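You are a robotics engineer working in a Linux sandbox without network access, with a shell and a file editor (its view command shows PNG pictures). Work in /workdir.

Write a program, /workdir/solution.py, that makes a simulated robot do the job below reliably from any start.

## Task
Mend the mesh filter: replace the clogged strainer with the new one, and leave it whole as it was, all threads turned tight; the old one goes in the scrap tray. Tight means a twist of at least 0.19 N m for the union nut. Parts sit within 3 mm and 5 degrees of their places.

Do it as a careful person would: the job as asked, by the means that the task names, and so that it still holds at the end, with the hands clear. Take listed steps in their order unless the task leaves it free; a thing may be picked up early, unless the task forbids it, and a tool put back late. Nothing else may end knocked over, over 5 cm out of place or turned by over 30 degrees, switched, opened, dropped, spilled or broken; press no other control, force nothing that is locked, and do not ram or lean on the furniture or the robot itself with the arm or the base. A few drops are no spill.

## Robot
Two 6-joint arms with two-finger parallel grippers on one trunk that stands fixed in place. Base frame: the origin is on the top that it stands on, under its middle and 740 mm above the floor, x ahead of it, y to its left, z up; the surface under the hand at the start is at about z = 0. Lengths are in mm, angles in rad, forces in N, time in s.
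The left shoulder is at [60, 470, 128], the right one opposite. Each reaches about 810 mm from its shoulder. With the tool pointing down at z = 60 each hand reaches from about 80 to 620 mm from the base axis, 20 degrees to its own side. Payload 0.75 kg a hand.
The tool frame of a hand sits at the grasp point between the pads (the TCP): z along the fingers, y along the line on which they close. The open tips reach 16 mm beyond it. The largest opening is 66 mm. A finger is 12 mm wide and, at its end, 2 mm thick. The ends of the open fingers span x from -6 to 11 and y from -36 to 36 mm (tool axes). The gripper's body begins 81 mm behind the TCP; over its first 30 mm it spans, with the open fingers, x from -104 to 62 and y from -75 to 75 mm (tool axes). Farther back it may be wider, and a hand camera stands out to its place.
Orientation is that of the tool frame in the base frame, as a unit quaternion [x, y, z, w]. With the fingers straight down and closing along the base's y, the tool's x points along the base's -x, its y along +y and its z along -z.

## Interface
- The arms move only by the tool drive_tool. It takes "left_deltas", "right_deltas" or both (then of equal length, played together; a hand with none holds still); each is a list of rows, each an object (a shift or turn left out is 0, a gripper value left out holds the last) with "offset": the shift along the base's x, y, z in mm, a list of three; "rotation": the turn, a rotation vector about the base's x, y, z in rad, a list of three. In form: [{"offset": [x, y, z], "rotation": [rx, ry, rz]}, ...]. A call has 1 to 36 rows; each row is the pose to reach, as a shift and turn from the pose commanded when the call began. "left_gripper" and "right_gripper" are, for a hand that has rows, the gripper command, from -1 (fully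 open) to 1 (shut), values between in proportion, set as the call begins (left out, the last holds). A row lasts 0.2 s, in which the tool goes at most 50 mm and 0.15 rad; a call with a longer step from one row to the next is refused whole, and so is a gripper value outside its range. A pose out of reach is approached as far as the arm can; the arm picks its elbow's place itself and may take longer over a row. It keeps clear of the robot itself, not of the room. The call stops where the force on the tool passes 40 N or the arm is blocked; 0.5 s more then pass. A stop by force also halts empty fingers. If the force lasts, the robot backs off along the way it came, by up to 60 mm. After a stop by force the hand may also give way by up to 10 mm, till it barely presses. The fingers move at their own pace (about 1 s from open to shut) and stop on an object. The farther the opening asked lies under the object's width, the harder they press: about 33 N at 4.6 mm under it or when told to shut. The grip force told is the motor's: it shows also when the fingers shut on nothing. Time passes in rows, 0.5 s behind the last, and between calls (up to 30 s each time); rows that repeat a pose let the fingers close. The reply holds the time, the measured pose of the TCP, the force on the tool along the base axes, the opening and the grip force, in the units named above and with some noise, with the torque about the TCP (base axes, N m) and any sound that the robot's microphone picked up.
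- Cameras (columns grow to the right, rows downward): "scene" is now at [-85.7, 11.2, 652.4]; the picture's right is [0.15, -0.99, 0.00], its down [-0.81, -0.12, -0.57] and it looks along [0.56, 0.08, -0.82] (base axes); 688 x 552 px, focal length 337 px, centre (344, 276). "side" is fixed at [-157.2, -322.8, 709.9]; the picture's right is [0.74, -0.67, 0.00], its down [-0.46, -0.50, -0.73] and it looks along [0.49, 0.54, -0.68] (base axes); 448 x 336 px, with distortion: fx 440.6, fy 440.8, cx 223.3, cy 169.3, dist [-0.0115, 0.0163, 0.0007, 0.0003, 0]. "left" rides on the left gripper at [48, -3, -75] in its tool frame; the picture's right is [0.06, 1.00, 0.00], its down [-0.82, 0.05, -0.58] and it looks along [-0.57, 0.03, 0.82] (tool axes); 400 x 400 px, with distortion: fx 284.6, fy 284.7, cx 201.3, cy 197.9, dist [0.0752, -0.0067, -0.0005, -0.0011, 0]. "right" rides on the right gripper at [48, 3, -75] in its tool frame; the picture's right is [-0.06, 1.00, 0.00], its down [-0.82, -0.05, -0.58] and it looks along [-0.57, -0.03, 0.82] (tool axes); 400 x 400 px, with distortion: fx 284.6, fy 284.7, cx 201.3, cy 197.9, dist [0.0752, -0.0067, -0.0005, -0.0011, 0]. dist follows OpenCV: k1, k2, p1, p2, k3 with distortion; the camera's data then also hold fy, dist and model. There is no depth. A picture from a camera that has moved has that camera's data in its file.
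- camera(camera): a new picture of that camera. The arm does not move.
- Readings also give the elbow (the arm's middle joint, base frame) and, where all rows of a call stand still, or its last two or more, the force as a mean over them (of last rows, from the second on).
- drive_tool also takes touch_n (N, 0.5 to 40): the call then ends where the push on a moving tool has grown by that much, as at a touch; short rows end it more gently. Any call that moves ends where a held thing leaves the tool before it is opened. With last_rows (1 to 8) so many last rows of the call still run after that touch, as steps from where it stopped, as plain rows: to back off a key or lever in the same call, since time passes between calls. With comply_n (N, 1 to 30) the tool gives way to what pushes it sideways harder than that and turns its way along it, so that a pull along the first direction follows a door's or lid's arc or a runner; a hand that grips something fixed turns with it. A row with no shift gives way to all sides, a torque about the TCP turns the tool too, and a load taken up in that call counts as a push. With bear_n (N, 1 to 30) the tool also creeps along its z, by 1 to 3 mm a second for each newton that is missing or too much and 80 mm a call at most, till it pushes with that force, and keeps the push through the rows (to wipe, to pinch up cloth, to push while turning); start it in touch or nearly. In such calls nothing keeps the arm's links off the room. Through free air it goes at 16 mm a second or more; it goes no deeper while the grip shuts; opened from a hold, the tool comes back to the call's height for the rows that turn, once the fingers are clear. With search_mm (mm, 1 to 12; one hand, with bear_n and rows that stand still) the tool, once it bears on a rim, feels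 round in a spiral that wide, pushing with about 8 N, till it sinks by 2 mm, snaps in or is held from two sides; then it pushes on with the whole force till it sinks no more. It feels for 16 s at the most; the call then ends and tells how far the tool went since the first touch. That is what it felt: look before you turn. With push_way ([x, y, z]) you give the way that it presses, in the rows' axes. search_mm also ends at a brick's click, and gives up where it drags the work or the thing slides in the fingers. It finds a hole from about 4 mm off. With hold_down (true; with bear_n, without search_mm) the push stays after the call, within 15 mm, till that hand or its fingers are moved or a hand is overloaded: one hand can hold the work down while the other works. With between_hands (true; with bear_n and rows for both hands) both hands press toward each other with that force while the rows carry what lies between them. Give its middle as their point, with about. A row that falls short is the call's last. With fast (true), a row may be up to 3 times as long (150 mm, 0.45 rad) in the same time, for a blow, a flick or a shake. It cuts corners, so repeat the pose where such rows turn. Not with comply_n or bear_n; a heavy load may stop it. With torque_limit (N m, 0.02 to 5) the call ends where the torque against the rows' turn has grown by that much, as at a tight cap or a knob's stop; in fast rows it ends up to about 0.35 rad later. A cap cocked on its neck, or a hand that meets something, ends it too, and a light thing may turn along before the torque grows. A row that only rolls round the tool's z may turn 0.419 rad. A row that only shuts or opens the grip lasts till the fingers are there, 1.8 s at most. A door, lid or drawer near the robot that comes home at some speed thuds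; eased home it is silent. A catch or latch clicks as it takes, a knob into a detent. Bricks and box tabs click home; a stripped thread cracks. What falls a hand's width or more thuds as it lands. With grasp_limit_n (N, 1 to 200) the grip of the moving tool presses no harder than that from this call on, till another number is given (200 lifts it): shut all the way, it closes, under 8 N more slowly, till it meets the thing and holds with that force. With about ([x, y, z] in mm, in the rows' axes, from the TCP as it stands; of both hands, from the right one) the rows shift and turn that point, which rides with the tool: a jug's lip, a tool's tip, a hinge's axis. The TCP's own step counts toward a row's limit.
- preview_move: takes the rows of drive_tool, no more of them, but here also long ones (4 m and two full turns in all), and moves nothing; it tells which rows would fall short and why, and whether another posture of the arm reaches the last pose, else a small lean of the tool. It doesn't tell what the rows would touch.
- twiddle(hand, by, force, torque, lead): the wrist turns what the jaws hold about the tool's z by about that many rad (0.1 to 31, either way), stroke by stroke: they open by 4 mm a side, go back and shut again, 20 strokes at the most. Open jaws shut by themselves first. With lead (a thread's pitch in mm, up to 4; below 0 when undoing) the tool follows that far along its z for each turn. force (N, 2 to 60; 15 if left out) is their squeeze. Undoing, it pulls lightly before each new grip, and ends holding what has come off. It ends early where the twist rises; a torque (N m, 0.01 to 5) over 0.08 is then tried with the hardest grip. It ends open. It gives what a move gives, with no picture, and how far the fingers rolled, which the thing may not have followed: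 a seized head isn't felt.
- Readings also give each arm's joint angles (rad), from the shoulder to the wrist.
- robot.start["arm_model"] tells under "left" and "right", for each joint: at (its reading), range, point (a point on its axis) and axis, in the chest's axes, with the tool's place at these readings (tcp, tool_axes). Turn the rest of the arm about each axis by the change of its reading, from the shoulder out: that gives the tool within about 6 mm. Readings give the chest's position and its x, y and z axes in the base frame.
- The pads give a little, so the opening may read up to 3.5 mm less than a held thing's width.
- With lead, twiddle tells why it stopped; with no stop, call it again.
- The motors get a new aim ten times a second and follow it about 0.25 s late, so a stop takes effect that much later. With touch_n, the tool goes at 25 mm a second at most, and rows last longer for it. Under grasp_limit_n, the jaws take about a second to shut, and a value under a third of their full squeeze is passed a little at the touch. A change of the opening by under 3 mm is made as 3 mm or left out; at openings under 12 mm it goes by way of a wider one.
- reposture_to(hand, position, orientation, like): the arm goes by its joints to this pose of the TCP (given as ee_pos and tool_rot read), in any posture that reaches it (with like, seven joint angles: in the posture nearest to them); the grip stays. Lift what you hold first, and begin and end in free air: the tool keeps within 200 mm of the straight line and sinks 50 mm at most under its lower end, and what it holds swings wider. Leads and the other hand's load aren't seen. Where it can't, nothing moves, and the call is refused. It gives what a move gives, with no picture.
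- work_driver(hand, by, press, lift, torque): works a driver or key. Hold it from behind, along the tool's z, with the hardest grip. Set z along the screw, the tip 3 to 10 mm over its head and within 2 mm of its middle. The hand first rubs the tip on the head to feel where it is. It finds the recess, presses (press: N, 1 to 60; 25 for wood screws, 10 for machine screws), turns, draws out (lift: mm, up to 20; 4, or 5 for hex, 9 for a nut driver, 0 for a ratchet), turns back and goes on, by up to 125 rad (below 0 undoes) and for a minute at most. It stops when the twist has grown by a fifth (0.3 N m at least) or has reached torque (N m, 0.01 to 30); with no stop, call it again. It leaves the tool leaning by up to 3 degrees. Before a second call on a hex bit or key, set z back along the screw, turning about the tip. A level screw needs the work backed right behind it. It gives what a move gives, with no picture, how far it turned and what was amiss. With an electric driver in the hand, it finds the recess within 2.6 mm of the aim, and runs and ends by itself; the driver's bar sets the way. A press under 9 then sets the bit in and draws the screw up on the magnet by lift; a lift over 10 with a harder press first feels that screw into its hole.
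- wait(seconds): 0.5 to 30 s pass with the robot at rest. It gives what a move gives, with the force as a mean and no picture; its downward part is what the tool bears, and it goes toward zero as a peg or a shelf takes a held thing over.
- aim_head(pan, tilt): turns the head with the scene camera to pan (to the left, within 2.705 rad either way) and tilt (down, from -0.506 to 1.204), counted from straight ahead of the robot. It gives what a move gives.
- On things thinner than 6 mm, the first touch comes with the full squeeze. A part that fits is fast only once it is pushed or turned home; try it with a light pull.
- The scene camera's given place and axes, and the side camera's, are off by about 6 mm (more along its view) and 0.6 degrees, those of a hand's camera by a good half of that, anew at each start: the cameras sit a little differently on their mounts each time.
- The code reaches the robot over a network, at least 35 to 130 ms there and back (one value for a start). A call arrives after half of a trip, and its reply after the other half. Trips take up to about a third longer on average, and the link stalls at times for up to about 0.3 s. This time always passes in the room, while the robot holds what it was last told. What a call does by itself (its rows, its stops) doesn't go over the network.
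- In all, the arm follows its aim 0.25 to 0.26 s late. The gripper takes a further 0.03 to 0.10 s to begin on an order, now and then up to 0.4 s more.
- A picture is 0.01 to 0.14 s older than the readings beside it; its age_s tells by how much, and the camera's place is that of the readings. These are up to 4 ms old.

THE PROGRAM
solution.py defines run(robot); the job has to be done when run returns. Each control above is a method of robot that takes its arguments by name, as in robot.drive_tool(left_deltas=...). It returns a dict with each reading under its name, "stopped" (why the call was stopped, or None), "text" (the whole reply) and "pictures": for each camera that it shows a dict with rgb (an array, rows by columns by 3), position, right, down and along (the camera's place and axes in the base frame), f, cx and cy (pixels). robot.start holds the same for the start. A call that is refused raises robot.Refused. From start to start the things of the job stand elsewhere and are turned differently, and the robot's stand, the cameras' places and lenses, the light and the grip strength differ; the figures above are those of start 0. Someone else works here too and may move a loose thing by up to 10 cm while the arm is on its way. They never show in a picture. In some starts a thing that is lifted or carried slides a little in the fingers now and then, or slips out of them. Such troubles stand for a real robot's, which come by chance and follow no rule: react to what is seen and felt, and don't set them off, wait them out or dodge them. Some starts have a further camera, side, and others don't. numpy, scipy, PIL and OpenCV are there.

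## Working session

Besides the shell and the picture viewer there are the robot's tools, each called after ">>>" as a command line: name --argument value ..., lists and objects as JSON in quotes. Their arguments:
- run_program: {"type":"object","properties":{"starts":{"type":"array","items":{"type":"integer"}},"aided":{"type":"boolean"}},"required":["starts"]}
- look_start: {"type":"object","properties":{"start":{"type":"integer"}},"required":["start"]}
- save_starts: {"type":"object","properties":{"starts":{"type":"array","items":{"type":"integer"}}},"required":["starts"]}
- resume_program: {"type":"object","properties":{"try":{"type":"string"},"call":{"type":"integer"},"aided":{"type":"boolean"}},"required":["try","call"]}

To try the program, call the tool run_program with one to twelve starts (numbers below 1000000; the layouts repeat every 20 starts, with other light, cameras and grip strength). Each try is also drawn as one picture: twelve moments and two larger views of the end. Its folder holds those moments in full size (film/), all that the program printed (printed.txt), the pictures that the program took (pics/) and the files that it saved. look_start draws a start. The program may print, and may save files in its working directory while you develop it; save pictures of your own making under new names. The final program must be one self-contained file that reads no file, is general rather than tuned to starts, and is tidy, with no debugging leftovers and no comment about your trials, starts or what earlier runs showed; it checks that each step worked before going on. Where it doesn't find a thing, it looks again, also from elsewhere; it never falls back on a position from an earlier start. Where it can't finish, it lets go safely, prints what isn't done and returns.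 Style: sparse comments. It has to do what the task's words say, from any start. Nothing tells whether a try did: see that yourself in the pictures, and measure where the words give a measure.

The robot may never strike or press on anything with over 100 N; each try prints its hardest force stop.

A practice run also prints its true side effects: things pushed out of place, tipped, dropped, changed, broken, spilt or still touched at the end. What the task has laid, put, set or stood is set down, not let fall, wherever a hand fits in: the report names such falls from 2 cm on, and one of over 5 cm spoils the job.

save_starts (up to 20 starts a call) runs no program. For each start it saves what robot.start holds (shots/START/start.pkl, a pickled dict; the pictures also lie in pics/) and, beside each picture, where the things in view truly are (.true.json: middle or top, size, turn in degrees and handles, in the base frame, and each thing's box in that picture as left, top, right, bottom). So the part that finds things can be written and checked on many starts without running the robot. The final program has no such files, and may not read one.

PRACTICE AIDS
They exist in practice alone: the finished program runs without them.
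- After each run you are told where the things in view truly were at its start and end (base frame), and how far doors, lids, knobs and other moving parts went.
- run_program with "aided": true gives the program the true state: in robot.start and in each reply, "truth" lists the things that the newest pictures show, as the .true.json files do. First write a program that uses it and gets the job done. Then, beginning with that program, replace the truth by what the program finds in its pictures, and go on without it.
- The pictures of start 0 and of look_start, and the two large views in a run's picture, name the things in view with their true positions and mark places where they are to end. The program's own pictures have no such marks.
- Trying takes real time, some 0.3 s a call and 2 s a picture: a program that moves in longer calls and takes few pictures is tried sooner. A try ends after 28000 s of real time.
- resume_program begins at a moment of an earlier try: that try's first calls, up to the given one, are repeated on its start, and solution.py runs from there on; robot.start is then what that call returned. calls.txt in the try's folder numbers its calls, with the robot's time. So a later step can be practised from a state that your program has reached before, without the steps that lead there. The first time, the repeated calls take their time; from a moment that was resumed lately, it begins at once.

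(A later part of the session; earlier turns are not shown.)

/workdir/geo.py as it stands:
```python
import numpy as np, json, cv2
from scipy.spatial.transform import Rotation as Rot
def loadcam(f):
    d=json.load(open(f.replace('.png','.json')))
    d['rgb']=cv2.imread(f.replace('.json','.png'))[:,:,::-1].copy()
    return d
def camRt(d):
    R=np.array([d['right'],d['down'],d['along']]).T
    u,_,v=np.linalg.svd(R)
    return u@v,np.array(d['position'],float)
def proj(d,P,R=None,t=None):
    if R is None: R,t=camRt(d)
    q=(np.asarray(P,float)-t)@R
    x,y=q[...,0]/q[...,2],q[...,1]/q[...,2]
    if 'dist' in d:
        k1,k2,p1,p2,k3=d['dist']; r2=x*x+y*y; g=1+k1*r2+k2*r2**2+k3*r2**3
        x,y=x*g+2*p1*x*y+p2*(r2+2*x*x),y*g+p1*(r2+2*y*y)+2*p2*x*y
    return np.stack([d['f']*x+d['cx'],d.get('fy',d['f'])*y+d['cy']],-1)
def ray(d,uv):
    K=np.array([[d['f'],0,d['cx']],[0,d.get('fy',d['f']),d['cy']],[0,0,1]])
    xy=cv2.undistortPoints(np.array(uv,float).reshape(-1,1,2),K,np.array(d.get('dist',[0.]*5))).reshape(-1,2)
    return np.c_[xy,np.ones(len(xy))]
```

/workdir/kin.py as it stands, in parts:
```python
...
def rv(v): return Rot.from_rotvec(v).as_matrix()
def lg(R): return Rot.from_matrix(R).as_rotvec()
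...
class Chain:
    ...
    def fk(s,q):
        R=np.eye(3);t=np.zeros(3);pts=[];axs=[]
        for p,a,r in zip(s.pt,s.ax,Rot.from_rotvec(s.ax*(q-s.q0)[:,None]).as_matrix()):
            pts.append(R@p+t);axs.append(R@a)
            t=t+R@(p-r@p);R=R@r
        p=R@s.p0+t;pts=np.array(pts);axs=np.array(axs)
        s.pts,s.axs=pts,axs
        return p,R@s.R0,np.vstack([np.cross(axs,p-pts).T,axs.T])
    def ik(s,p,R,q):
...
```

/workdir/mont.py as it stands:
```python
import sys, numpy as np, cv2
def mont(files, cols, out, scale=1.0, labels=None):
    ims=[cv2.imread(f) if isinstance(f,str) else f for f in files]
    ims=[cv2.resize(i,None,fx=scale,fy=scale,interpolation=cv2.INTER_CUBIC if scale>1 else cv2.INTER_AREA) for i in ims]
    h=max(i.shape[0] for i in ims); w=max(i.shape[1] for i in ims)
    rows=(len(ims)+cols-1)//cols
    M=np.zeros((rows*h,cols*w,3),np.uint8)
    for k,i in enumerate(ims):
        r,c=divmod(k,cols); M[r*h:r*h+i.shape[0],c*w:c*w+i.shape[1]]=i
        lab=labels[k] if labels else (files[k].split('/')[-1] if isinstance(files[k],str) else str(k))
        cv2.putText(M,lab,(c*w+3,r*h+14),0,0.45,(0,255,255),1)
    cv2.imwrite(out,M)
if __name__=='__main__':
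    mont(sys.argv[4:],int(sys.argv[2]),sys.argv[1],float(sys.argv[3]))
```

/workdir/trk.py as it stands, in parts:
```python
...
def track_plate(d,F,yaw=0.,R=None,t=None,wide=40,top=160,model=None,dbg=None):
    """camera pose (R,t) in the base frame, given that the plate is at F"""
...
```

```bash
cd /workdir; cat > an2.py <<'E'
import pickle,sys,numpy as np
from kin import *
from trk import track_plate
from geo import *
from mont import mont
np.set_printoptions(precision=2,suppress=True,linewidth=220)
out={}
for r in ('011_start2','011_start10','011_start12'):
    D=pickle.load(open(f'runs/{r}/log.pkl','rb'))
    for h in('right','left'):
        c=Chain(D['start'],h);print(r,h);dbg=[];V=[]
        for e in D['log']:
            if e['h']!=h or 'pic' not in e: continue
            d=e['pic'];o=track_plate(d,D['F'],dbg=dbg,wide=50)
            if o is None: print(None);continue
            R,t=camRt(d);L=e['L']
            print(o['n'],round(o['rms'],2),np.degrees(lg(o['R']@R.T)),o['t']-t,np.sqrt(np.diag(o['cov'])*np.r_[[57.3**2]*3,1,1,1]),L[h+'_joint angles'])
            V.append(dict(o=o,d=d,L=L,cmd=e['cmd']))
        out[r,h]=(D['start'],D['F'],V)
        mont(dbg,6,f'v/c_{r}_{h}.png',0.2)
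pickle.dump(out,open('cal1.pkl','wb'))
E
python3 an2.py
```

```text
011_start2 right
69 0.1 [ 0.28  0.55 -5.43] [ -0.2  -14.14  -2.01] [0.35 1.45 0.08 6.9  1.61 0.45] [0.976, 0.714, 0.0, 0.569, 0.017, 1.871, -0.096]
105 0.2 [ 2.59  0.11 -4.37] [-7.15  3.92 -3.96] [0.19 0.24 0.06 0.82 0.82 1.05] [1.056, -0.031, 0.0, 1.792, -0.002, 0.909, 0.887]
75 0.13 [ 0.13  1.45 -5.02] [-0.54 -0.   -0.82] [0.47 1.36 0.07 7.03 8.   0.91] [1.031, 0.375, 0.0, 1.058, 0.019, 1.525, -1.037]
110 0.14 [ 0.93  0.77 -4.96] [2.06 2.95 0.  ] [0.51 0.93 0.07 4.73 2.78 2.26] [1.089, 0.023, 0.0, 1.614, 0.005, 1.089, 2.775]
87 0.17 [ 0.37  0.68 -5.36] [-0.73  1.52 -1.69] [0.4  1.16 0.05 5.47 2.21 0.99] [1.061, 0.595, 0.0, 0.785, 0.019, 1.778, -0.66]
135 0.2 [ 1.61 -0.88 -5.12] [-7.49  4.22 -5.21] [0.23 0.27 0.06 1.06 1.05 1.23] [1.031, 0.161, 0.0, 1.438, 0.016, 1.407, 0.454]
82 0.2 [ 0.97 -1.03 -5.46] [-9.09 -2.92 -1.96] [0.33 0.55 0.07 2.57 1.53 1.02] [0.942, 0.742, 0.0, 0.517, 0.021, 1.902, -0.775]
111 0.22 [ 0.91  0.13 -5.16] [ 1.86  1.91 -0.04] [0.2  0.33 0.03 1.71 1.09 0.16] [1.019, 0.382, 0.0, 1.117, 0.012, 1.344, 2.731]
107 0.2 [ 2.4   0.33 -4.48] [-6.26  5.01 -2.92] [0.2  0.25 0.06 0.9  0.91 1.11] [1.065, -0.051, 0.0, 1.777, -0.01, 0.951, 0.913]
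116 0.16 [ 1.24  0.1  -5.03] [-7.03  3.66 -2.92] [0.19 0.27 0.05 1.2  0.8  0.71] [0.934, 0.127, 0.0, 1.525, 0.051, 1.276, -0.223]
92 0.17 [ 0.65  1.31 -5.34] [ 2.44 -1.48 -1.69] [0.26 0.67 0.04 3.29 1.23 0.49] [1.026, 0.564, 0.0, 0.801, 0.021, 1.799, -0.679]
143 0.15 [ 1.55  1.67 -4.27] [0.87 1.58 0.54] [0.31 0.56 0.04 2.95 1.6  0.78] [1.045, -0.023, 0.0, 1.766, -0.068, 0.763, -3.06]
138 0.18 [ 1.64  1.66 -4.29] [0.85 1.36 0.56] [0.32 0.57 0.04 2.97 1.65 0.82] [1.054, -0.023, 0.0, 1.77, -0.086, 0.761, -3.058]
139 0.16 [ 1.95 -2.44 -4.22] [-3.72  0.71 -1.34] [0.42 0.48 0.05 2.61 2.42 0.91] [1.279, 0.682, 0.0, 0.62, -0.564, 2.108, -1.323]
111 0.19 [ 1.96 -1.55 -4.21] [-1.66  2.2  -1.13] [0.27 0.23 0.05 1.07 1.41 0.34] [1.337, 0.667, 0.0, 0.798, -0.557, 1.881, -1.419]
135 0.16 [-1.77  0.21 -5.3 ] [-6.55  7.62 -2.03] [0.19 0.29 0.05 1.38 0.85 1.04] [0.717, 0.129, 0.0, 1.552, 0.529, 1.515, 0.342]
142 0.16 [ 2.17 -2.01 -4.12] [-3.24  1.2  -0.69] [0.36 0.48 0.04 2.56 1.96 0.78] [1.274, 0.541, 0.0, 0.908, -0.56, 1.888, -1.44]
143 0.18 [ 2.13  0.71 -4.32] [-1.2   0.62  0.37] [0.28 0.46 0.04 2.27 1.37 0.57] [1.141, 0.091, 0.0, 1.663, -0.319, 0.923, -2.606]
120 0.16 [ 2.46 -0.39 -4.12] [-1.22  0.82  0.05] [0.42 0.97 0.05 5.21 2.23 0.99] [1.251, 0.283, 0.0, 1.312, -0.546, 1.422, -1.88]
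140 0.15 [-0.85  1.11 -5.16] [-3.79  4.94 -2.14] [0.19 0.27 0.06 1.23 0.87 1.28] [0.778, 0.005, 0.0, 1.674, 0.55, 1.382, 0.435]
145 0.16 [ 2.25 -2.11 -4.14] [-3.84  0.51 -0.68] [0.32 0.56 0.04 3.02 1.72 0.68] [1.239, 0.508, 0.0, 0.953, -0.564, 1.845, -1.491]
134 0.17 [ 2.77 -1.07 -4.12] [-1.04 -1.16 -0.16] [0.46 0.54 0.05 2.99 2.63 0.98] [1.307, 0.408, 0.0, 1.061, -0.571, 1.731, -1.648]
011_start2 left
110 0.17 [-1.44  2.58 -1.26] [3.38 6.95 2.56] [0.2  0.18 0.05 0.8  0.97 0.45] [1.079, 0.442, 0.0, 1.066, -0.005, 1.466, 0.864]
110 0.18 [-1.98  2.58 -1.57] [ 1.89  9.05 -0.51] [0.37 0.58 0.08 2.58 1.89 1.51] [1.147, 0.469, 0.0, 0.983, 0.01, 1.693, 0.265]
145 0.18 [-1.75  2.9  -2.02] [4.34 6.29 1.14] [0.24 0.56 0.04 3.05 1.29 0.71] [0.979, 0.524, 0.0, 0.759, 0.012, 1.845, -0.059]
100 0.19 [-0.79  2.66 -0.9 ] [4.71 6.91 0.85] [0.28 0.38 0.03 1.91 1.47 0.25] [1.058, 0.291, 0.0, 1.283, -0.005, 1.244, 2.805]
126 0.16 [-1.74  2.74 -1.26] [ 2.34  5.56 -1.73] [0.2  0.39 0.05 1.96 0.9  0.85] [0.911, 0.211, 0.0, 1.319, 0.059, 1.332, -1.257]
109 0.15 [-1.32  1.83 -0.76] [0.59 7.5  0.16] [0.29 0.46 0.08 1.81 1.41 1.25] [1.122, 0.215, 0.0, 1.429, -0.024, 1.18, 0.857]
97 0.1 [-1.56  3.58 -1.48] [ 4.92 17.17 -2.12] [0.28 1.25 0.06 6.62 1.4  0.8 ] [1.004, 0.281, 0.0, 1.164, 0.021, 1.56, -1.318]
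111 0.16 [-0.2   1.86  0.41] [ 6.74  8.83 -2.3 ] [0.4  0.54 0.09 2.36 2.06 1.55] [1.185, -0.091, 0.0, 1.943, -0.138, 0.599, 3.009]
108 0.13 [-0.72  2.69 -0.69] [3.51 5.23 2.52] [0.26 0.35 0.11 1.46 1.46 1.31] [1.173, 0.091, 0.0, 1.562, -0.037, 1.248, 1.309]
148 0.19 [-1.65  2.49 -1.72] [1.04 4.6  0.78] [0.19 0.47 0.03 2.34 0.9  0.51] [0.951, 0.555, 0.0, 0.817, 0.017, 1.785, -0.51]
132 0.18 [-1.86  3.15 -1.92] [5.15 8.46 0.66] [0.4  0.49 0.06 2.41 2.15 1.41] [1.107, 0.531, 0.0, 0.792, 0.014, 1.848, 0.089]
105 0.15 [-0.84  1.57 -0.4 ] [ 1.52  7.74 -1.65] [0.6  0.94 0.08 4.44 3.07 2.47] [1.077, 0.026, 0.0, 1.679, 0.065, 0.979, 2.662]
133 0.19 [-1.77  3.04 -1.71] [4.32 6.01 1.46] [0.24 0.56 0.04 2.75 1.14 0.58] [0.995, 0.562, 0.0, 0.808, 0.016, 1.777, -0.127]
120 0.2 [-2.18  2.41 -1.52] [ 0.69  8.53 -0.71] [0.32 0.41 0.06 1.92 1.59 1.46] [1.052, 0.37, 0.0, 1.091, 0.012, 1.707, 0.415]
122 0.17 [-1.32  3.14 -1.77] [5.57 7.09 3.56] [0.21 0.16 0.07 0.76 1.21 0.46] [1.121, 0.552, 0.0, 0.803, 0.0, 1.787, 0.923]
120 0.19 [-0.5   2.76 -0.58] [ 6.45  8.1  -0.6 ] [0.2  0.22 0.04 1.12 1.09 0.27] [1.129, 0.185, 0.0, 1.454, -0.077, 1.056, 2.969]
137 0.16 [-1.64  2.52 -1.61] [2.83 9.41 1.7 ] [0.22 0.18 0.06 0.91 1.29 0.66] [1.101, 0.309, 0.0, 1.124, -0.01, 1.534, 1.14]
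71 0.1 [-0.81  2.13 -2.27] [ 0.24 23.7   0.39] [0.4  1.37 0.08 7.02 1.96 0.51] [1.052, 0.761, 0.0, 0.412, 0.023, 1.99, -0.81]
76 0.17 [-1.15  3.13 -1.  ] [3.36 4.42 0.37] [0.52 1.01 0.06 4.5  3.01 1.69] [1.066, 0.332, 0.0, 1.229, 0.017, 1.386, -0.501]
156 0.15 [-1.09  1.6   0.  ] [4.16 6.57 0.17] [0.15 0.34 0.03 1.7  0.64 0.51] [0.85, -0.124, 0.0, 1.948, 0.309, 0.689, -3.039]
155 0.14 [-1.09  1.83  0.  ] [ 5.16  6.76 -0.11] [0.12 0.28 0.03 1.39 0.54 0.42] [0.859, -0.124, 0.0, 1.948, 0.29, 0.693, -3.039]
88 0.17 [-1.21  2.64 -1.28] [2.24 4.77 0.42] [0.46 0.94 0.09 4.47 2.27 1.31] [0.941, 0.311, 0.0, 1.257, 0.106, 1.372, -2.876]
011_start10 right
56 0.13 [ 1.41 -0.15 -4.59] [-2.39 -7.72 -1.7 ] [0.64 1.42 0.1  6.73 2.96 1.  ] [0.923, 0.457, 0.0, 1.021, 0.01, 1.676, -0.106]
67 0.16 [ 2.39  0.28 -4.27] [-2.92  0.46 -2.7 ] [0.56 0.49 0.08 2.67 3.31 0.59] [0.984, 0.627, 0.0, 0.585, 0.016, 1.946, -0.857]
90 0.19 [ 3.04  1.12 -4.52] [-3.53  2.01 -1.32] [0.21 0.27 0.07 0.98 0.92 1.17] [1.004, -0.175, 0.0, 1.939, 0.002, 0.902, 0.887]
142 0.15 [ 2.89  2.43 -4.29] [-1.32 -3.07 -0.89] [0.16 0.29 0.04 1.34 0.66 1.01] [0.653, -0.424, 0.0, 2.323, 0.745, 0.59, 1.801]
111 0.13 [ 2.72  0.76 -4.81] [-3.85  3.64 -2.38] [0.15 0.21 0.06 0.77 0.62 1.04] [1.002, -0.183, 0.0, 1.901, 0.01, 1.138, 0.204]
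131 0.18 [ 1.98  0.34 -4.64] [-1.33  2.81 -2.36] [0.42 0.4  0.07 1.89 2.2  1.17] [1.045, 0.321, 0.0, 1.171, 0.007, 1.655, 0.248]
130 0.17 [ 1.87  0.22 -4.72] [-1.34  3.31 -2.53] [0.38 0.42 0.06 1.97 1.92 1.26] [1.014, 0.283, 0.0, 1.234, 0.009, 1.644, 0.22]
127 0.19 [ 2.95  3.1  -4.1 ] [ 0.18 -1.64  0.37] [0.33 0.39 0.06 1.78 1.63 1.34] [0.962, -0.276, 0.0, 2.138, 0.241, 0.555, 2.473]
62 0.15 [ 2.08 -0.24 -4.38] [-5.06  2.01 -1.68] [0.62 1.09 0.14 5.82 3.59 1.55] [0.932, 0.543, 0.0, 0.747, 0.019, 1.874, -0.969]
132 0.18 [ 1.89  0.22 -4.51] [-1.1   1.29 -1.47] [0.25 0.22 0.05 1.1  1.42 0.59] [1.03, 0.326, 0.0, 1.105, 0.007, 1.728, 0.749]
117 0.18 [ 1.57  0.42 -4.58] [-0.5   2.06 -0.54] [0.23 0.16 0.06 0.75 1.28 0.32] [1.049, 0.367, 0.0, 1.101, 0.0, 1.679, 1.154]
95 0.16 [ 2.42  2.17 -4.72] [-0.49 -2.11  1.56] [0.27 1.15 0.04 5.65 1.31 0.54] [0.764, -0.058, 0.0, 1.847, 0.328, 0.895, 2.171]
127 0.18 [ 2.31  0.65 -4.79] [-2.23  4.04 -2.57] [0.18 0.3  0.04 1.31 0.75 0.91] [0.963, 0.08, 0.0, 1.569, 0.024, 1.382, -0.349]
74 0.15 [ 2.34  0.37 -4.25] [-1.22 -0.18 -2.64] [0.46 0.47 0.08 2.72 3.05 0.81] [1.042, 0.534, 0.0, 0.67, 0.014, 1.948, -0.176]
102 0.19 [ 1.68  0.07 -4.42] [-0.99  2.53 -1.46] [0.3  0.32 0.06 1.74 1.7  0.45] [0.972, 0.492, 0.0, 0.829, 0.009, 1.84, 0.529]
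89 0.18 [ 2.13  1.96 -4.45] [-2.02  1.28 -0.2 ] [0.61 0.74 0.07 3.87 3.42 1.76] [1.087, 0.016, 0.0, 1.567, -0.04, 1.271, 2.925]
65 0.09 [ 2.47  0.89 -4.75] [-0.83  0.91 -3.01] [0.78 1.41 0.1  6.7  4.38 1.37] [0.997, 0.374, 0.0, 1.147, 0.017, 1.641, -0.813]
49 0.19 [-3.44  0.54 -3.79] [ 1.42 -9.04  2.51] [0.69 1.43 0.12 6.77 3.36 0.64] [0.963, 0.52, 0.0, 0.93, 0.016, 1.709, -0.384]
133 0.14 [ 2.37  0.49 -4.67] [-2.37  3.95 -1.31] [0.16 0.3  0.04 1.42 0.68 0.82] [0.867, 0.021, 0.0, 1.599, 0.04, 1.333, -0.262]
121 0.17 [ 3.08  2.73 -4.12] [-0.41 -1.23  0.93] [0.32 0.49 0.05 2.57 1.69 1.22] [0.937, -0.244, 0.0, 1.963, 0.042, 0.829, 2.733]
95 0.21 [ 1.65  0.01 -4.51] [-1.45  3.63 -1.42] [0.36 0.58 0.06 3.05 1.96 0.81] [0.932, 0.419, 0.0, 0.965, 0.01, 1.763, 0.244]
78 0.2 [ 1.74  0.2  -4.43] [-1.27  3.92 -1.75] [0.49 0.77 0.06 4.2  2.74 1.23] [0.99, 0.421, 0.0, 0.911, 0.01, 1.817, 0.037]
011_start10 left
67 0.19 [ 0.72 -0.51 -0.08] [ 2.41  3.37 -6.27] [0.24 0.24 0.07 1.01 1.17 0.51] [1.115, 0.665, 0.0, 0.681, 0.0, 1.625, 0.859]
110 0.2 [ 0.32 -0.6   0.03] [ 4.38  4.23 -6.85] [0.28 0.29 0.07 1.19 1.44 0.98] [1.176, 0.738, 0.0, 0.508, 0.019, 1.894, 0.255]
113 0.18 [ 0.88 -0.99 -0.22] [ 2.57 -0.5  -5.16] [0.14 0.28 0.04 1.13 0.47 0.69] [0.972, 0.091, 0.0, 1.637, 0.093, 0.953, -0.567]
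131 0.19 [ 0.56 -0.34 -0.14] [-0.89 -1.08 -6.27] [0.23 0.28 0.03 1.57 1.38 0.24] [1.091, 0.398, 0.0, 1.016, -0.024, 1.299, 2.845]
83 0.14 [ 0.69 -0.54 -0.36] [ 2.06  3.6  -7.73] [0.26 0.32 0.1  1.2  1.28 1.55] [1.14, 0.093, 0.0, 1.546, -0.021, 1.124, 1.162]
115 0.19 [ 0.74 -1.01 -0.18] [ 2.34 -1.57 -4.83] [0.17 0.39 0.04 1.73 0.62 0.69] [1.07, 0.284, 0.0, 1.311, 0.026, 1.346, -0.984]
64 0.16 [ 1.12  0.51 -0.07] [ 8.89  0.62 -4.16] [0.55 0.72 0.1  3.18 2.69 1.57] [1.131, 0.651, 0.0, 0.668, 0.005, 1.649, 0.372]
97 0.22 [ 0.46  0.48 -0.48] [ 3.03 -0.02 -5.83] [0.41 0.47 0.08 2.11 1.98 1.64] [1.122, 0.003, 0.0, 1.77, 0.04, 0.744, 2.738]
81 0.21 [ 0.83 -0.32  0.13] [ 4.37  2.1  -5.1 ] [0.3  0.75 0.05 4.02 1.53 1.34] [1.025, 0.623, 0.0, 0.576, 0.019, 1.951, 0.119]
104 0.19 [ 0.94 -1.06 -0.03] [ 1.81 -0.49 -4.51] [0.19 0.4  0.04 1.9  0.76 0.76] [1.019, 0.454, 0.0, 1.005, 0.026, 1.62, -0.55]
92 0.14 [ 0.93 -0.64 -0.25] [ 2.67  1.68 -7.14] [0.22 0.25 0.09 0.9  1.1  1.2 ] [1.208, 0.115, 0.0, 1.548, -0.059, 1.021, 0.983]
97 0.19 [-0.1   1.67 -0.64] [ 7.71  2.14 -2.75] [0.34 0.41 0.07 1.82 1.7  1.58] [1.096, -0.068, 0.0, 1.892, 0.141, 0.642, 2.595]
62 0.08 [ 0.3  -0.34  0.16] [ 4.92  0.77 -6.28] [0.93 0.53 0.16 2.88 4.68 3.16] [1.018, 0.417, 0.0, 1.011, 0.044, 1.436, -0.791]
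85 0.17 [ 1.61 -1.15  0.22] [-0.34 -2.18 -6.32] [0.48 0.92 0.24 4.17 2.86 2.47] [1.281, 0.26, 0.0, 1.312, -0.058, 1.272, 1.044]
82 0.22 [ 0.37 -0.55  0.22] [ 3.75  4.02 -6.61] [0.48 0.62 0.09 3.07 2.65 1.88] [1.161, 0.714, 0.0, 0.408, 0.01, 1.915, 0.349]
122 0.17 [ 0.4  -0.13 -0.5 ] [ 0.33 -0.63 -6.7 ] [0.19 0.16 0.06 0.67 1.04 0.52] [1.215, 0.11, 0.0, 1.677, -0.084, 0.724, 2.934]
88 0.17 [ 0.33 -0.74  0.09] [ 3.24  1.1  -6.22] [0.24 0.57 0.04 2.87 1.09 0.82] [1.063, 0.468, 0.0, 0.909, 0.026, 1.614, -0.82]
50 0.17 [ 0.67  0.12 -0.19] [ 7.35  3.41 -5.2 ] [0.62 0.85 0.13 3.95 3.2  2.21] [1.117, 0.475, 0.0, 0.909, 0.003, 1.501, 0.433]
72 0.21 [ 0.4  -0.24  0.17] [ 5.13  0.65 -6.1 ] [1.05 0.98 0.19 4.93 5.18 0.96] [1.035, 0.639, 0.0, 0.637, 0.026, 1.89, -0.92]
82 0.16 [ 0.75  0.69 -0.49] [ 3.77 -1.48 -5.8 ] [0.48 1.12 0.06 5.5  2.38 1.96] [1.073, 0.115, 0.0, 1.567, 0.035, 0.955, 2.726]
62 0.17 [ 1.17 -0.6  -0.  ] [ 4.88 -1.7  -3.98] [0.84 1.03 0.09 4.64 4.55 2.86] [1.147, 0.52, 0.0, 0.878, 0.014, 1.574, -0.309]
92 0.19 [ 0.96 -0.33  0.11] [ 3.74  1.93 -4.98] [0.36 0.63 0.03 2.87 1.64 1.06] [1.058, 0.806, 0.0, 0.396, 0.014, 1.943, 0.351]
011_start12 right
86 0.14 [ 1.16  3.3  -4.28] [ 2.25  1.84 -6.52] [0.38 0.69 0.05 3.28 1.74 0.79] [1.239, 0.387, 0.0, 1.117, 0.016, 1.649, -0.106]
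65 0.15 [ 1.2   3.07 -3.54] [-3.43 -1.45 -7.52] [0.52 0.51 0.08 2.78 3.12 0.61] [1.302, 0.525, 0.0, 0.752, 0.019, 1.885, -0.86]
112 0.18 [ 1.16  4.34 -4.84] [ 5.89  2.75 -3.43] [0.16 0.25 0.06 1.   0.62 0.92] [1.328, -0.234, 0.0, 1.993, 0.003, 0.897, 0.885]
159 0.14 [ 1.91  5.37 -4.17] [ 8.6  -3.89 -7.09] [0.09 0.2  0.03 1.   0.37 0.4 ] [0.96, -0.487, 0.0, 2.356, 0.723, 0.618, 1.826]
145 0.17 [ 1.04  4.   -4.89] [ 0.49  5.26 -5.35] [0.12 0.2  0.04 0.85 0.39 0.74] [1.318, -0.239, 0.0, 1.948, 0.019, 1.143, 0.201]
136 0.17 [ 0.36  3.67 -4.32] [ 5.24  4.16 -5.14] [0.32 0.5  0.04 2.45 1.61 1.04] [1.356, 0.26, 0.0, 1.251, 0.016, 1.635, 0.244]
140 0.18 [ 0.49  3.44 -4.38] [ 4.11  3.94 -5.74] [0.29 0.51 0.04 2.52 1.39 1.02] [1.33, 0.216, 0.0, 1.316, 0.016, 1.627, 0.22]
139 0.17 [ 0.6   5.72 -4.42] [ 9.47 -4.   -8.14] [0.23 0.47 0.04 2.23 1.06 0.95] [1.285, -0.332, 0.0, 2.178, 0.225, 0.564, 2.494]
68 0.3 [ 6.06 -1.34 -3.36] [-28.07 -35.14  -3.4 ] [0.46 0.99 0.09 5.35 2.48 1.25] [1.25, 0.473, 0.0, 0.855, 0.021, 1.841, -0.967]
129 0.18 [ 0.24  2.93 -4.09] [ 5.52  2.44 -5.83] [0.43 0.51 0.05 2.59 2.34 1.23] [1.351, 0.262, 0.0, 1.187, 0.005, 1.709, 0.754]
131 0.17 [ 0.33  3.38 -4.21] [ 9.47 -0.93 -4.52] [0.27 0.25 0.05 1.21 1.43 0.55] [1.372, 0.295, 0.0, 1.189, -0.002, 1.651, 1.159]
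135 0.15 [ 1.2   6.02 -4.68] [13.19 -6.24 -7.2 ] [0.23 0.43 0.04 2.05 1.1  0.68] [1.082, -0.115, 0.0, 1.902, 0.326, 0.89, 2.164]
157 0.16 [ 0.94  3.73 -4.74] [-1.61  4.34 -6.62] [0.13 0.28 0.03 1.32 0.53 0.47] [1.281, 0.03, 0.0, 1.625, 0.024, 1.381, -0.351]
83 0.17 [ 0.57  3.53 -3.44] [ 3.77  2.96 -6.35] [0.58 1.1  0.07 6.38 3.75 1.11] [1.358, 0.447, 0.0, 0.801, 0.017, 1.908, -0.176]
106 0.19 [ 0.55  3.27 -3.82] [ 7.55  2.31 -4.85] [0.35 0.64 0.05 3.44 1.89 0.58] [1.292, 0.405, 0.0, 0.965, 0.012, 1.789, 0.534]
97 0.18 [-0.37  4.13 -4.33] [  2.69  -5.65 -10.04] [0.53 0.88 0.08 4.57 2.87 1.68] [1.421, -0.028, 0.0, 1.611, -0.051, 1.272, 2.939]
75 0.17 [ 0.9   3.89 -4.46] [ -1.53 -20.76  -8.31] [0.32 1.44 0.09 6.75 1.46 0.71] [1.314, 0.318, 0.0, 1.227, 0.021, 1.62, -0.81]
65 0.09 [ 0.86  3.04 -4.23] [-1.01  2.71 -6.52] [0.53 1.45 0.08 6.69 2.99 0.82] [1.283, 0.45, 0.0, 1.037, 0.019, 1.67, -0.386]
158 0.18 [ 1.39  4.13 -4.65] [ 0.57  5.15 -5.55] [0.12 0.25 0.03 1.21 0.49 0.42] [1.173, -0.03, 0.0, 1.649, 0.051, 1.333, -0.271]
140 0.23 [ 1.07  5.12 -4.26] [ 5.88 -6.56 -9.1 ] [0.25 0.54 0.04 2.9  1.23 0.7 ] [1.265, -0.3, 0.0, 2.004, 0.028, 0.836, 2.756]
100 0.14 [ 0.92  2.13 -4.  ] [-1.07  2.48 -5.86] [0.31 1.2  0.05 6.34 1.65 0.55] [1.25, 0.347, 0.0, 1.066, 0.014, 1.735, 0.243]
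113 0.19 [ 0.68  3.52 -3.77] [ 4.66  3.3  -5.81] [0.31 0.67 0.05 3.69 1.66 0.64] [1.307, 0.351, 0.0, 1.016, 0.014, 1.782, 0.042]
011_start12 left
57 0.19 [ 1.93 -0.81 -0.41] [ 9.34  9.81 -4.73] [0.56 0.88 0.08 3.7  2.58 1.61] [1.354, 0.23, 0.0, 1.393, -0.003, 1.356, 0.873]
106 0.21 [ 2.51 -0.4  -0.19] [ 8.99  3.69 -1.03] [0.26 0.65 0.04 3.51 1.39 0.69] [1.244, 0.267, 0.0, 1.168, 0.014, 1.696, -0.072]
49 0.07 [-1.92 -2.32  0.36] [-0.26 -0.5   0.3 ] [1.26 1.4  0.15 7.   7.36 7.82] [1.358, 0.368, 0.0, 1.091, 0.016, 1.698, -0.513]
98 0.19 [ 2.57  0.43 -0.51] [ 6.89  3.16 -9.33] [0.4  0.85 0.05 4.37 1.98 1.18] [1.332, -0.358, 0.0, 2.084, -0.051, 0.78, 2.897]
84 0.21 [ 2.79 -0.55 -0.48] [ 6.74 -0.51 -0.35] [0.52 0.58 0.11 2.69 2.39 2.21] [1.211, -0.063, 0.0, 1.642, 0.054, 1.22, -0.6]
58 0.12 [ 0.36 -2.45  0.08] [-0.25  4.79 11.24] [1.16 1.3  0.12 7.05 6.31 3.36] [1.347, 0.344, 0.0, 1.077, 0.016, 1.735, -0.405]
39 0.1 [ 1.5  -1.74  0.11] [ 0.08 -0.17  1.27] [0.91 1.24 0.23 7.05 5.47 2.27] [1.255, 0.548, 0.0, 0.672, 0.016, 1.936, -0.401]
89 0.21 [ 2.47 -1.   -0.58] [ -0.9    3.41 -11.95] [0.42 0.58 0.09 2.89 2.05 1.13] [1.314, -0.456, 0.0, 2.18, 0.0, 0.789, 2.813]
52 0.31 [-3.48  2.58  0.14] [ 11.5   41.81 -11.82] [0.45 0.61 0.1  3.08 2.39 1.06] [1.323, 0.403, 0.0, 0.974, -0.002, 1.772, 1.23]
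95 0.23 [ 2.58  0.07 -0.37] [10.16  1.3  -1.11] [0.28 0.43 0.05 2.03 1.27 1.01] [1.215, 0.328, 0.0, 1.211, 0.01, 1.639, -0.517]
93 0.21 [ 1.83 -0.84 -0.22] [ 9.55  7.52 -2.78] [0.38 0.69 0.05 3.53 1.9  1.45] [1.391, 0.271, 0.0, 1.199, 0.012, 1.702, 0.101]
90 0.12 [ 2.52 -0.83 -0.71] [  0.37   5.92 -10.52] [0.45 1.08 0.07 5.09 2.21 2.19] [1.356, -0.162, 0.0, 1.885, 0.061, 0.956, 2.674]
28 0.1 [ 0.96 -1.53  0.28] [ 1.59  1.04 -1.48] [0.8  1.28 0.17 6.96 4.74 1.49] [1.288, 0.52, 0.0, 0.766, 0.016, 1.871, -0.447]
118 0.18 [ 2.47 -1.43 -0.29] [ 4.33  3.34 -0.56] [0.23 1.03 0.04 4.93 1.07 0.42] [1.269, 0.335, 0.0, 1.203, 0.012, 1.63, -0.145]
102 0.13 [ 2.24 -0.32 -0.28] [11.86  7.07 -2.26] [0.28 0.55 0.05 2.75 1.27 1.24] [1.333, 0.157, 0.0, 1.393, 0.005, 1.609, 0.426]
106 0.16 [ 2.54 -0.03 -0.55] [ 3.07  7.8  -7.9 ] [0.49 0.78 0.08 4.37 2.77 0.27] [1.239, 0.082, 0.0, 1.417, 0.073, 1.382, 2.532]
96 0.23 [ 2.4   0.22 -0.31] [ 8.84  1.35 -2.29] [0.3  0.44 0.06 2.23 1.45 1.26] [1.208, 0.257, 0.0, 1.236, 0.016, 1.672, -0.895]
140 0.18 [ 2.21 -0.55 -0.28] [ 9.74  4.66 -2.04] [0.22 0.51 0.04 2.68 1.04 0.79] [1.326, 0.159, 0.0, 1.367, 0.012, 1.635, -0.108]
98 0.19 [ 2.51 -0.21 -0.06] [10.35  9.18 -2.63] [0.22 0.2  0.05 0.98 1.2  0.27] [1.37, 0.525, 0.0, 0.819, -0.007, 1.799, 1.342]
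76 0.19 [ 2.48  1.99 -1.82] [  4.83  -0.42 -10.58] [0.48 1.05 0.13 4.7  2.27 1.87] [1.058, -0.182, 0.0, 2.012, 0.351, 0.792, 2.831]
37 0.15 [ 2.42  0.28 -1.01] [ 0.23  7.43 -5.72] [0.76 0.93 0.23 4.49 3.8  1.54] [1.121, 0.243, 0.0, 1.342, 0.223, 1.482, 2.681]
70 0.15 [ 1.86  1.03 -0.81] [ 4.14  8.77 -7.27] [0.51 1.03 0.13 5.07 2.63 1.76] [1.148, 0.091, 0.0, 1.499, 0.178, 1.41, 3.054]
```

```bash
cd /workdir; cat > an3.py <<'E'
import pickle,sys,numpy as np
from kin import *
from geo import *
from scipy.optimize import least_squares
np.set_printoptions(precision=2,suppress=True,linewidth=220)
out=pickle.load(open('cal1.pkl','rb'))
for (r,h),(S,F,V) in out.items():
    c=Chain(S,h)
    p0,R0=np.array(S[h+'_ee_pos']),Rot.from_quat(S[h+'_tool_rot']).as_matrix()
    W=[];M=[]
    for v in V:
        L=v['L'];p,R=np.array(L[h+'_ee_pos']),Rot.from_quat(L[h+'_tool_rot']).as_matrix()
        Rc,tc=camRt(v['d']);M.append((lg(R.T@Rc),R.T@(tc-p)))
    Rm=rv(np.mean([m[0] for m in M],0));tm=np.mean([m[1] for m in M],0)
    for v in V:
        if v['o']['n']<85: continue
        L=v['L'];Rc,tc=camRt(v['d']);R=Rc@Rm.T;p=tc-R@tm
        q,e=c.ik(p,R,np.array(L[h+'_joint angles'])[c.use].clip(*c.lim.T))
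        p,R,J=c.fk(q)
        pts,axs=c.pts.copy(),c.axs.copy()
        ms=[(1,.8,(pts[1]+pts[2])/2),(2,.35,pts[3]*.6+pts[2]*.4),(3,.4,pts[3]*.5+pts[4]*.5),(4,.1,pts[5]),(5,.7,p-R[:,2]*105-R[:,0]*5)]
        tau=np.array([sum(m*9.81*np.dot(axs[j],np.cross((x-pts[j])/1000,[0,0,-1])) for k,m,x in ms if k>=j) for j in range(6)])
        qc,_=c.ik(*v['cmd'],q)
        W.append((q,tau,v,qc-q))
    def res(x,mode):
        o=[]
        for q,tau,v,lag in W:
            dq=x[:6].copy()
            if mode>=1: dq+=x[12:18]*tau
            if mode>=2: dq+=x[18:24]*np.tanh(tau/.05)
            p,R,_=c.fk(q+dq);Rc=R@rv(x[6:9])@Rm;tc=p+R@(tm+x[9:12]*100)
            oo=v['o'];o.append(((proj(v['d'],oo['P'],Rc,tc)-oo['m'])*oo['nrm']).sum(1))
        return o
    print(r,h,len(W),'tm',tm)
    for mode in (0,1,2):
        pr=np.r_[[1/.03]*6,[1/.008]*3,[1/.04]*3,[1/.01]*12]*.3
        s=least_squares(lambda x:np.concatenate(res(x,mode)+[x*pr]),np.zeros(24),loss='soft_l1',f_scale=.5,x_scale=.01)
        x=s.x;o=res(x,mode)
        print(' mode',mode,'dq',np.degrees(x[:6]),'cam',np.degrees(x[6:9]),x[9:12]*100,'flex',np.degrees(x[12:18]),'bl',np.degrees(x[18:]),'\n    rms',np.array([np.sqrt((a**2).mean()) for a in o]))
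print(W[0][1])
E
python3 an3.py
```

```text
011_start2 right 19 tm [ 47.07   4.43 -75.91]
 mode 0 dq [ 0.29  0.26  0.12 -0.34 -0.92  5.27] cam [-0.48 -0.29  0.19] [ 1.52 -0.08 -0.91] flex [0. 0. 0. 0. 0. 0.] bl [0. 0. 0. 0. 0. 0.] 
    rms [0.32 0.15 0.33 0.26 0.26 0.37 0.25 0.66 0.31 0.25 0.33 0.26 0.31 0.2  0.44 0.3  0.2  0.21 0.21]
 mode 1 dq [ 0.29  0.48  0.61 -0.34 -0.97  5.26] cam [-0.52 -0.37  0.19] [ 2.   -0.27 -1.87] flex [ 0.   -0.02 -0.12 -0.19 -0.24 -0.53] bl [0. 0. 0. 0. 0. 0.] 
    rms [0.31 0.19 0.32 0.26 0.29 0.31 0.24 0.62 0.32 0.27 0.29 0.26 0.28 0.23 0.32 0.25 0.21 0.18 0.19]
 mode 2 dq [ 0.29  0.44  1.09 -0.34 -0.98  5.29] cam [-0.49 -0.39  0.19] [ 2.05 -0.07 -1.53] flex [-0.   -0.02 -0.27 -0.25 -0.08 -0.03] bl [-0.    0.05  0.11  0.04  0.01 -0.2 ] 
    rms [0.3  0.18 0.29 0.25 0.28 0.27 0.24 0.59 0.35 0.3  0.28 0.26 0.27 0.23 0.33 0.23 0.19 0.19 0.19]
011_start2 left 20 tm [ 47.8   -2.2  -74.09]
 mode 0 dq [-1.51 -0.26  0.28  3.41  0.66 -2.34] cam [ 0.12 -0.38  0.13] [ 0.35 -0.31 -0.06] flex [0. 0. 0. 0. 0. 0.] bl [0. 0. 0. 0. 0. 0.] 
    rms [0.29 0.23 0.23 0.24 0.33 0.43 3.22 0.33 0.37 0.21 0.35 0.3  0.19 0.34 0.31 0.35 0.23 0.31 0.32 0.39]
 mode 1 dq [-1.46 -0.24 -1.22  3.36  0.74 -2.31] cam [ 0.1  -0.36  0.13] [ 0.27 -0.44 -1.69] flex [ 0.    0.04  0.36 -0.34 -0.61  5.48] bl [0. 0. 0. 0. 0. 0.] 
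    rms [0.36 0.21 0.23 0.29 0.27 0.38 3.23 0.31 0.2  0.21 0.36 0.28 0.21 0.3  0.28 0.28 0.26 0.22 0.22 0.29]
 mode 2 dq [-1.47 -0.04 -1.25  3.37  0.74 -2.32] cam [ 0.08 -0.3   0.14] [-0.03 -0.6  -2.62] flex [-0.    0.02  0.39 -1.62 -0.86  0.04] bl [-0.   -0.   -0.13  0.08 -0.    0.89] 
    rms [0.34 0.22 0.23 0.3  0.25 0.38 3.23 0.3  0.18 0.21 0.36 0.26 0.21 0.32 0.31 0.3  0.25 0.2  0.19 0.25]
011_start10 right 15 tm [ 47.02   4.43 -75.93]
 mode 0 dq [-0.3   0.01  0.05  1.69 -1.06  4.17] cam [ 0.29 -0.28  0.2 ] [-1.02 -2.55  0.66] flex [0. 0. 0. 0. 0. 0.] bl [0. 0. 0. 0. 0. 0.] 
    rms [0.41 0.43 0.35 0.3  0.24 0.27 0.25 0.3  0.53 0.3  0.34 0.2  0.54 0.31 0.45]
 mode 1 dq [-0.19 -0.31  1.3   1.56 -1.18  4.27] cam [ 0.16 -0.27  0.21] [-1.22 -3.1   0.85] flex [-0.    0.03 -0.28  0.66  0.19 -0.47] bl [0. 0. 0. 0. 0. 0.] 
    rms [0.25 0.19 0.25 0.31 0.25 0.26 0.23 0.22 0.36 0.37 0.27 0.19 0.47 0.33 0.4 ]
 mode 2 dq [-0.15 -0.59  1.45  1.5  -1.29  4.32] cam [ 0.18 -0.17  0.2 ] [-1.92 -2.85  1.77] flex [-0.    0.04 -0.29  0.04  0.39 -0.01] bl [ 0.   -0.06  0.15  0.08 -0.07 -0.29] 
    rms [0.27 0.18 0.22 0.28 0.26 0.33 0.21 0.2  0.29 0.39 0.29 0.2  0.39 0.24 0.46]
011_start10 left 12 tm [ 47.84  -2.26 -74.04]
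 mode 0 dq [ 0.03  0.09  0.28 -0.75  0.   -0.12] cam [-0.24  0.39 -0.02] [-1.85  2.39  2.86] flex [0. 0. 0. 0. 0. 0.] bl [0. 0. 0. 0. 0. 0.] 
    rms [0.61 0.3  0.21 0.23 0.44 0.27 0.29 0.47 0.2  0.28 0.26 0.25]
 mode 1 dq [ 0.02  0.56 -0.73 -0.74  0.33 -0.11] cam [-0.17  0.42 -0.02] [-2.02  2.63  3.26] flex [ 0.   -0.05  0.16  0.29  0.02  0.7 ] bl [0. 0. 0. 0. 0. 0.] 
    rms [0.51 0.28 0.25 0.23 0.37 0.21 0.21 0.44 0.2  0.21 0.24 0.28]
 mode 2 dq [ 0.    0.42 -0.5  -0.7   0.35 -0.17] cam [-0.16  0.44 -0.01] [-2.22  2.68  4.24] flex [ 0.   -0.05  0.14 -2.33  0.18  0.01] bl [-0.    0.05 -0.06  0.21 -0.05  0.31] 
    rms [0.5  0.22 0.2  0.22 0.31 0.22 0.23 0.46 0.2  0.21 0.24 0.29]
011_start12 right 17 tm [ 47.01   4.49 -75.85]
 mode 0 dq [-1.46 -0.51  0.67  3.6   0.13  2.97] cam [0.22 0.02 0.15] [-7.96 -0.86  6.67] flex [0. 0. 0. 0. 0. 0.] bl [0. 0. 0. 0. 0. 0.] 
    rms [0.35 0.37 0.23 0.27 0.26 0.21 0.51 0.23 0.25 0.26 0.24 0.22 0.36 0.23 0.32 0.21 0.23]
 mode 1 dq [-1.38 -0.78  3.14  3.51  0.    3.01] cam [ 0.11 -0.1   0.16] [-7.57 -1.36  7.46] flex [-0.    0.02 -0.6   0.68  0.6  -0.14] bl [0. 0. 0. 0. 0. 0.] 
    rms [0.3  0.21 0.17 0.24 0.24 0.2  0.28 0.2  0.27 0.3  0.22 0.21 0.27 0.19 0.29 0.17 0.2 ]
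 mode 2 dq [-1.39 -0.69  2.62  3.51  0.04  3.01] cam [ 0.1  -0.12  0.16] [-7.4  -1.42  7.43] flex [-0.    0.02 -0.54  0.92  0.61 -0.01] bl [ 0.   -0.07  0.22 -0.03 -0.01 -0.15] 
    rms [0.29 0.2  0.17 0.25 0.23 0.2  0.25 0.21 0.25 0.28 0.21 0.22 0.31 0.19 0.3  0.17 0.2 ]
011_start12 left 12 tm [ 47.78  -2.24 -74.05]
 mode 0 dq [-0.15 -0.43  0.26 -1.44  2.02 -0.46] cam [ 0.05  0.36 -0.01] [-5.15  4.71  5.  ] flex [0. 0. 0. 0. 0. 0.] bl [0. 0. 0. 0. 0. 0.] 
    rms [0.37 0.31 0.41 0.47 0.45 0.35 0.27 0.32 0.23 0.28 0.31 0.32]
 mode 1 dq [-0.17 -0.06 -0.96 -1.41  2.3  -0.49] cam [ 0.03  0.37 -0.  ] [-5.18  4.63  5.42] flex [ 0.   -0.04  0.23  0.39 -0.16 -0.16] bl [0. 0. 0. 0. 0. 0.] 
    rms [0.36 0.23 0.3  0.43 0.45 0.34 0.28 0.35 0.22 0.27 0.32 0.35]
 mode 2 dq [-0.2   0.26 -0.7  -1.39  2.22 -0.49] cam [ 0.07  0.24 -0.01] [-4.47  4.88  4.1 ] flex [-0.   -0.06  0.19  3.84 -0.62 -0.04] bl [-0.    0.03 -0.08 -0.21  0.05 -1.28] 
    rms [0.34 0.22 0.29 0.4  0.46 0.35 0.28 0.32 0.23 0.26 0.32 0.36]
[ 0.    6.37  3.75 -0.01  0.04  0.  ]
```

```bash
cd /workdir; python3 - <<'E'
import pickle,numpy as np,cv2
from mont import mont
out=pickle.load(open('cal1.pkl','rb'))
ims=[]
for (r,h),(S,F,V) in out.items():
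    A=np.array([v['d']['rgb'] for v in V]).astype(np.float32)
    m=np.median(A,0);m=(255*(m/255)**.5).astype(np.uint8)
    ims.append(cv2.resize(m[80:260,:,::-1],None,fx=2.2,fy=2.2,interpolation=cv2.INTER_CUBIC))
mont(ims,2,'v/a.png',1)
E
```

```text
(no output)
```

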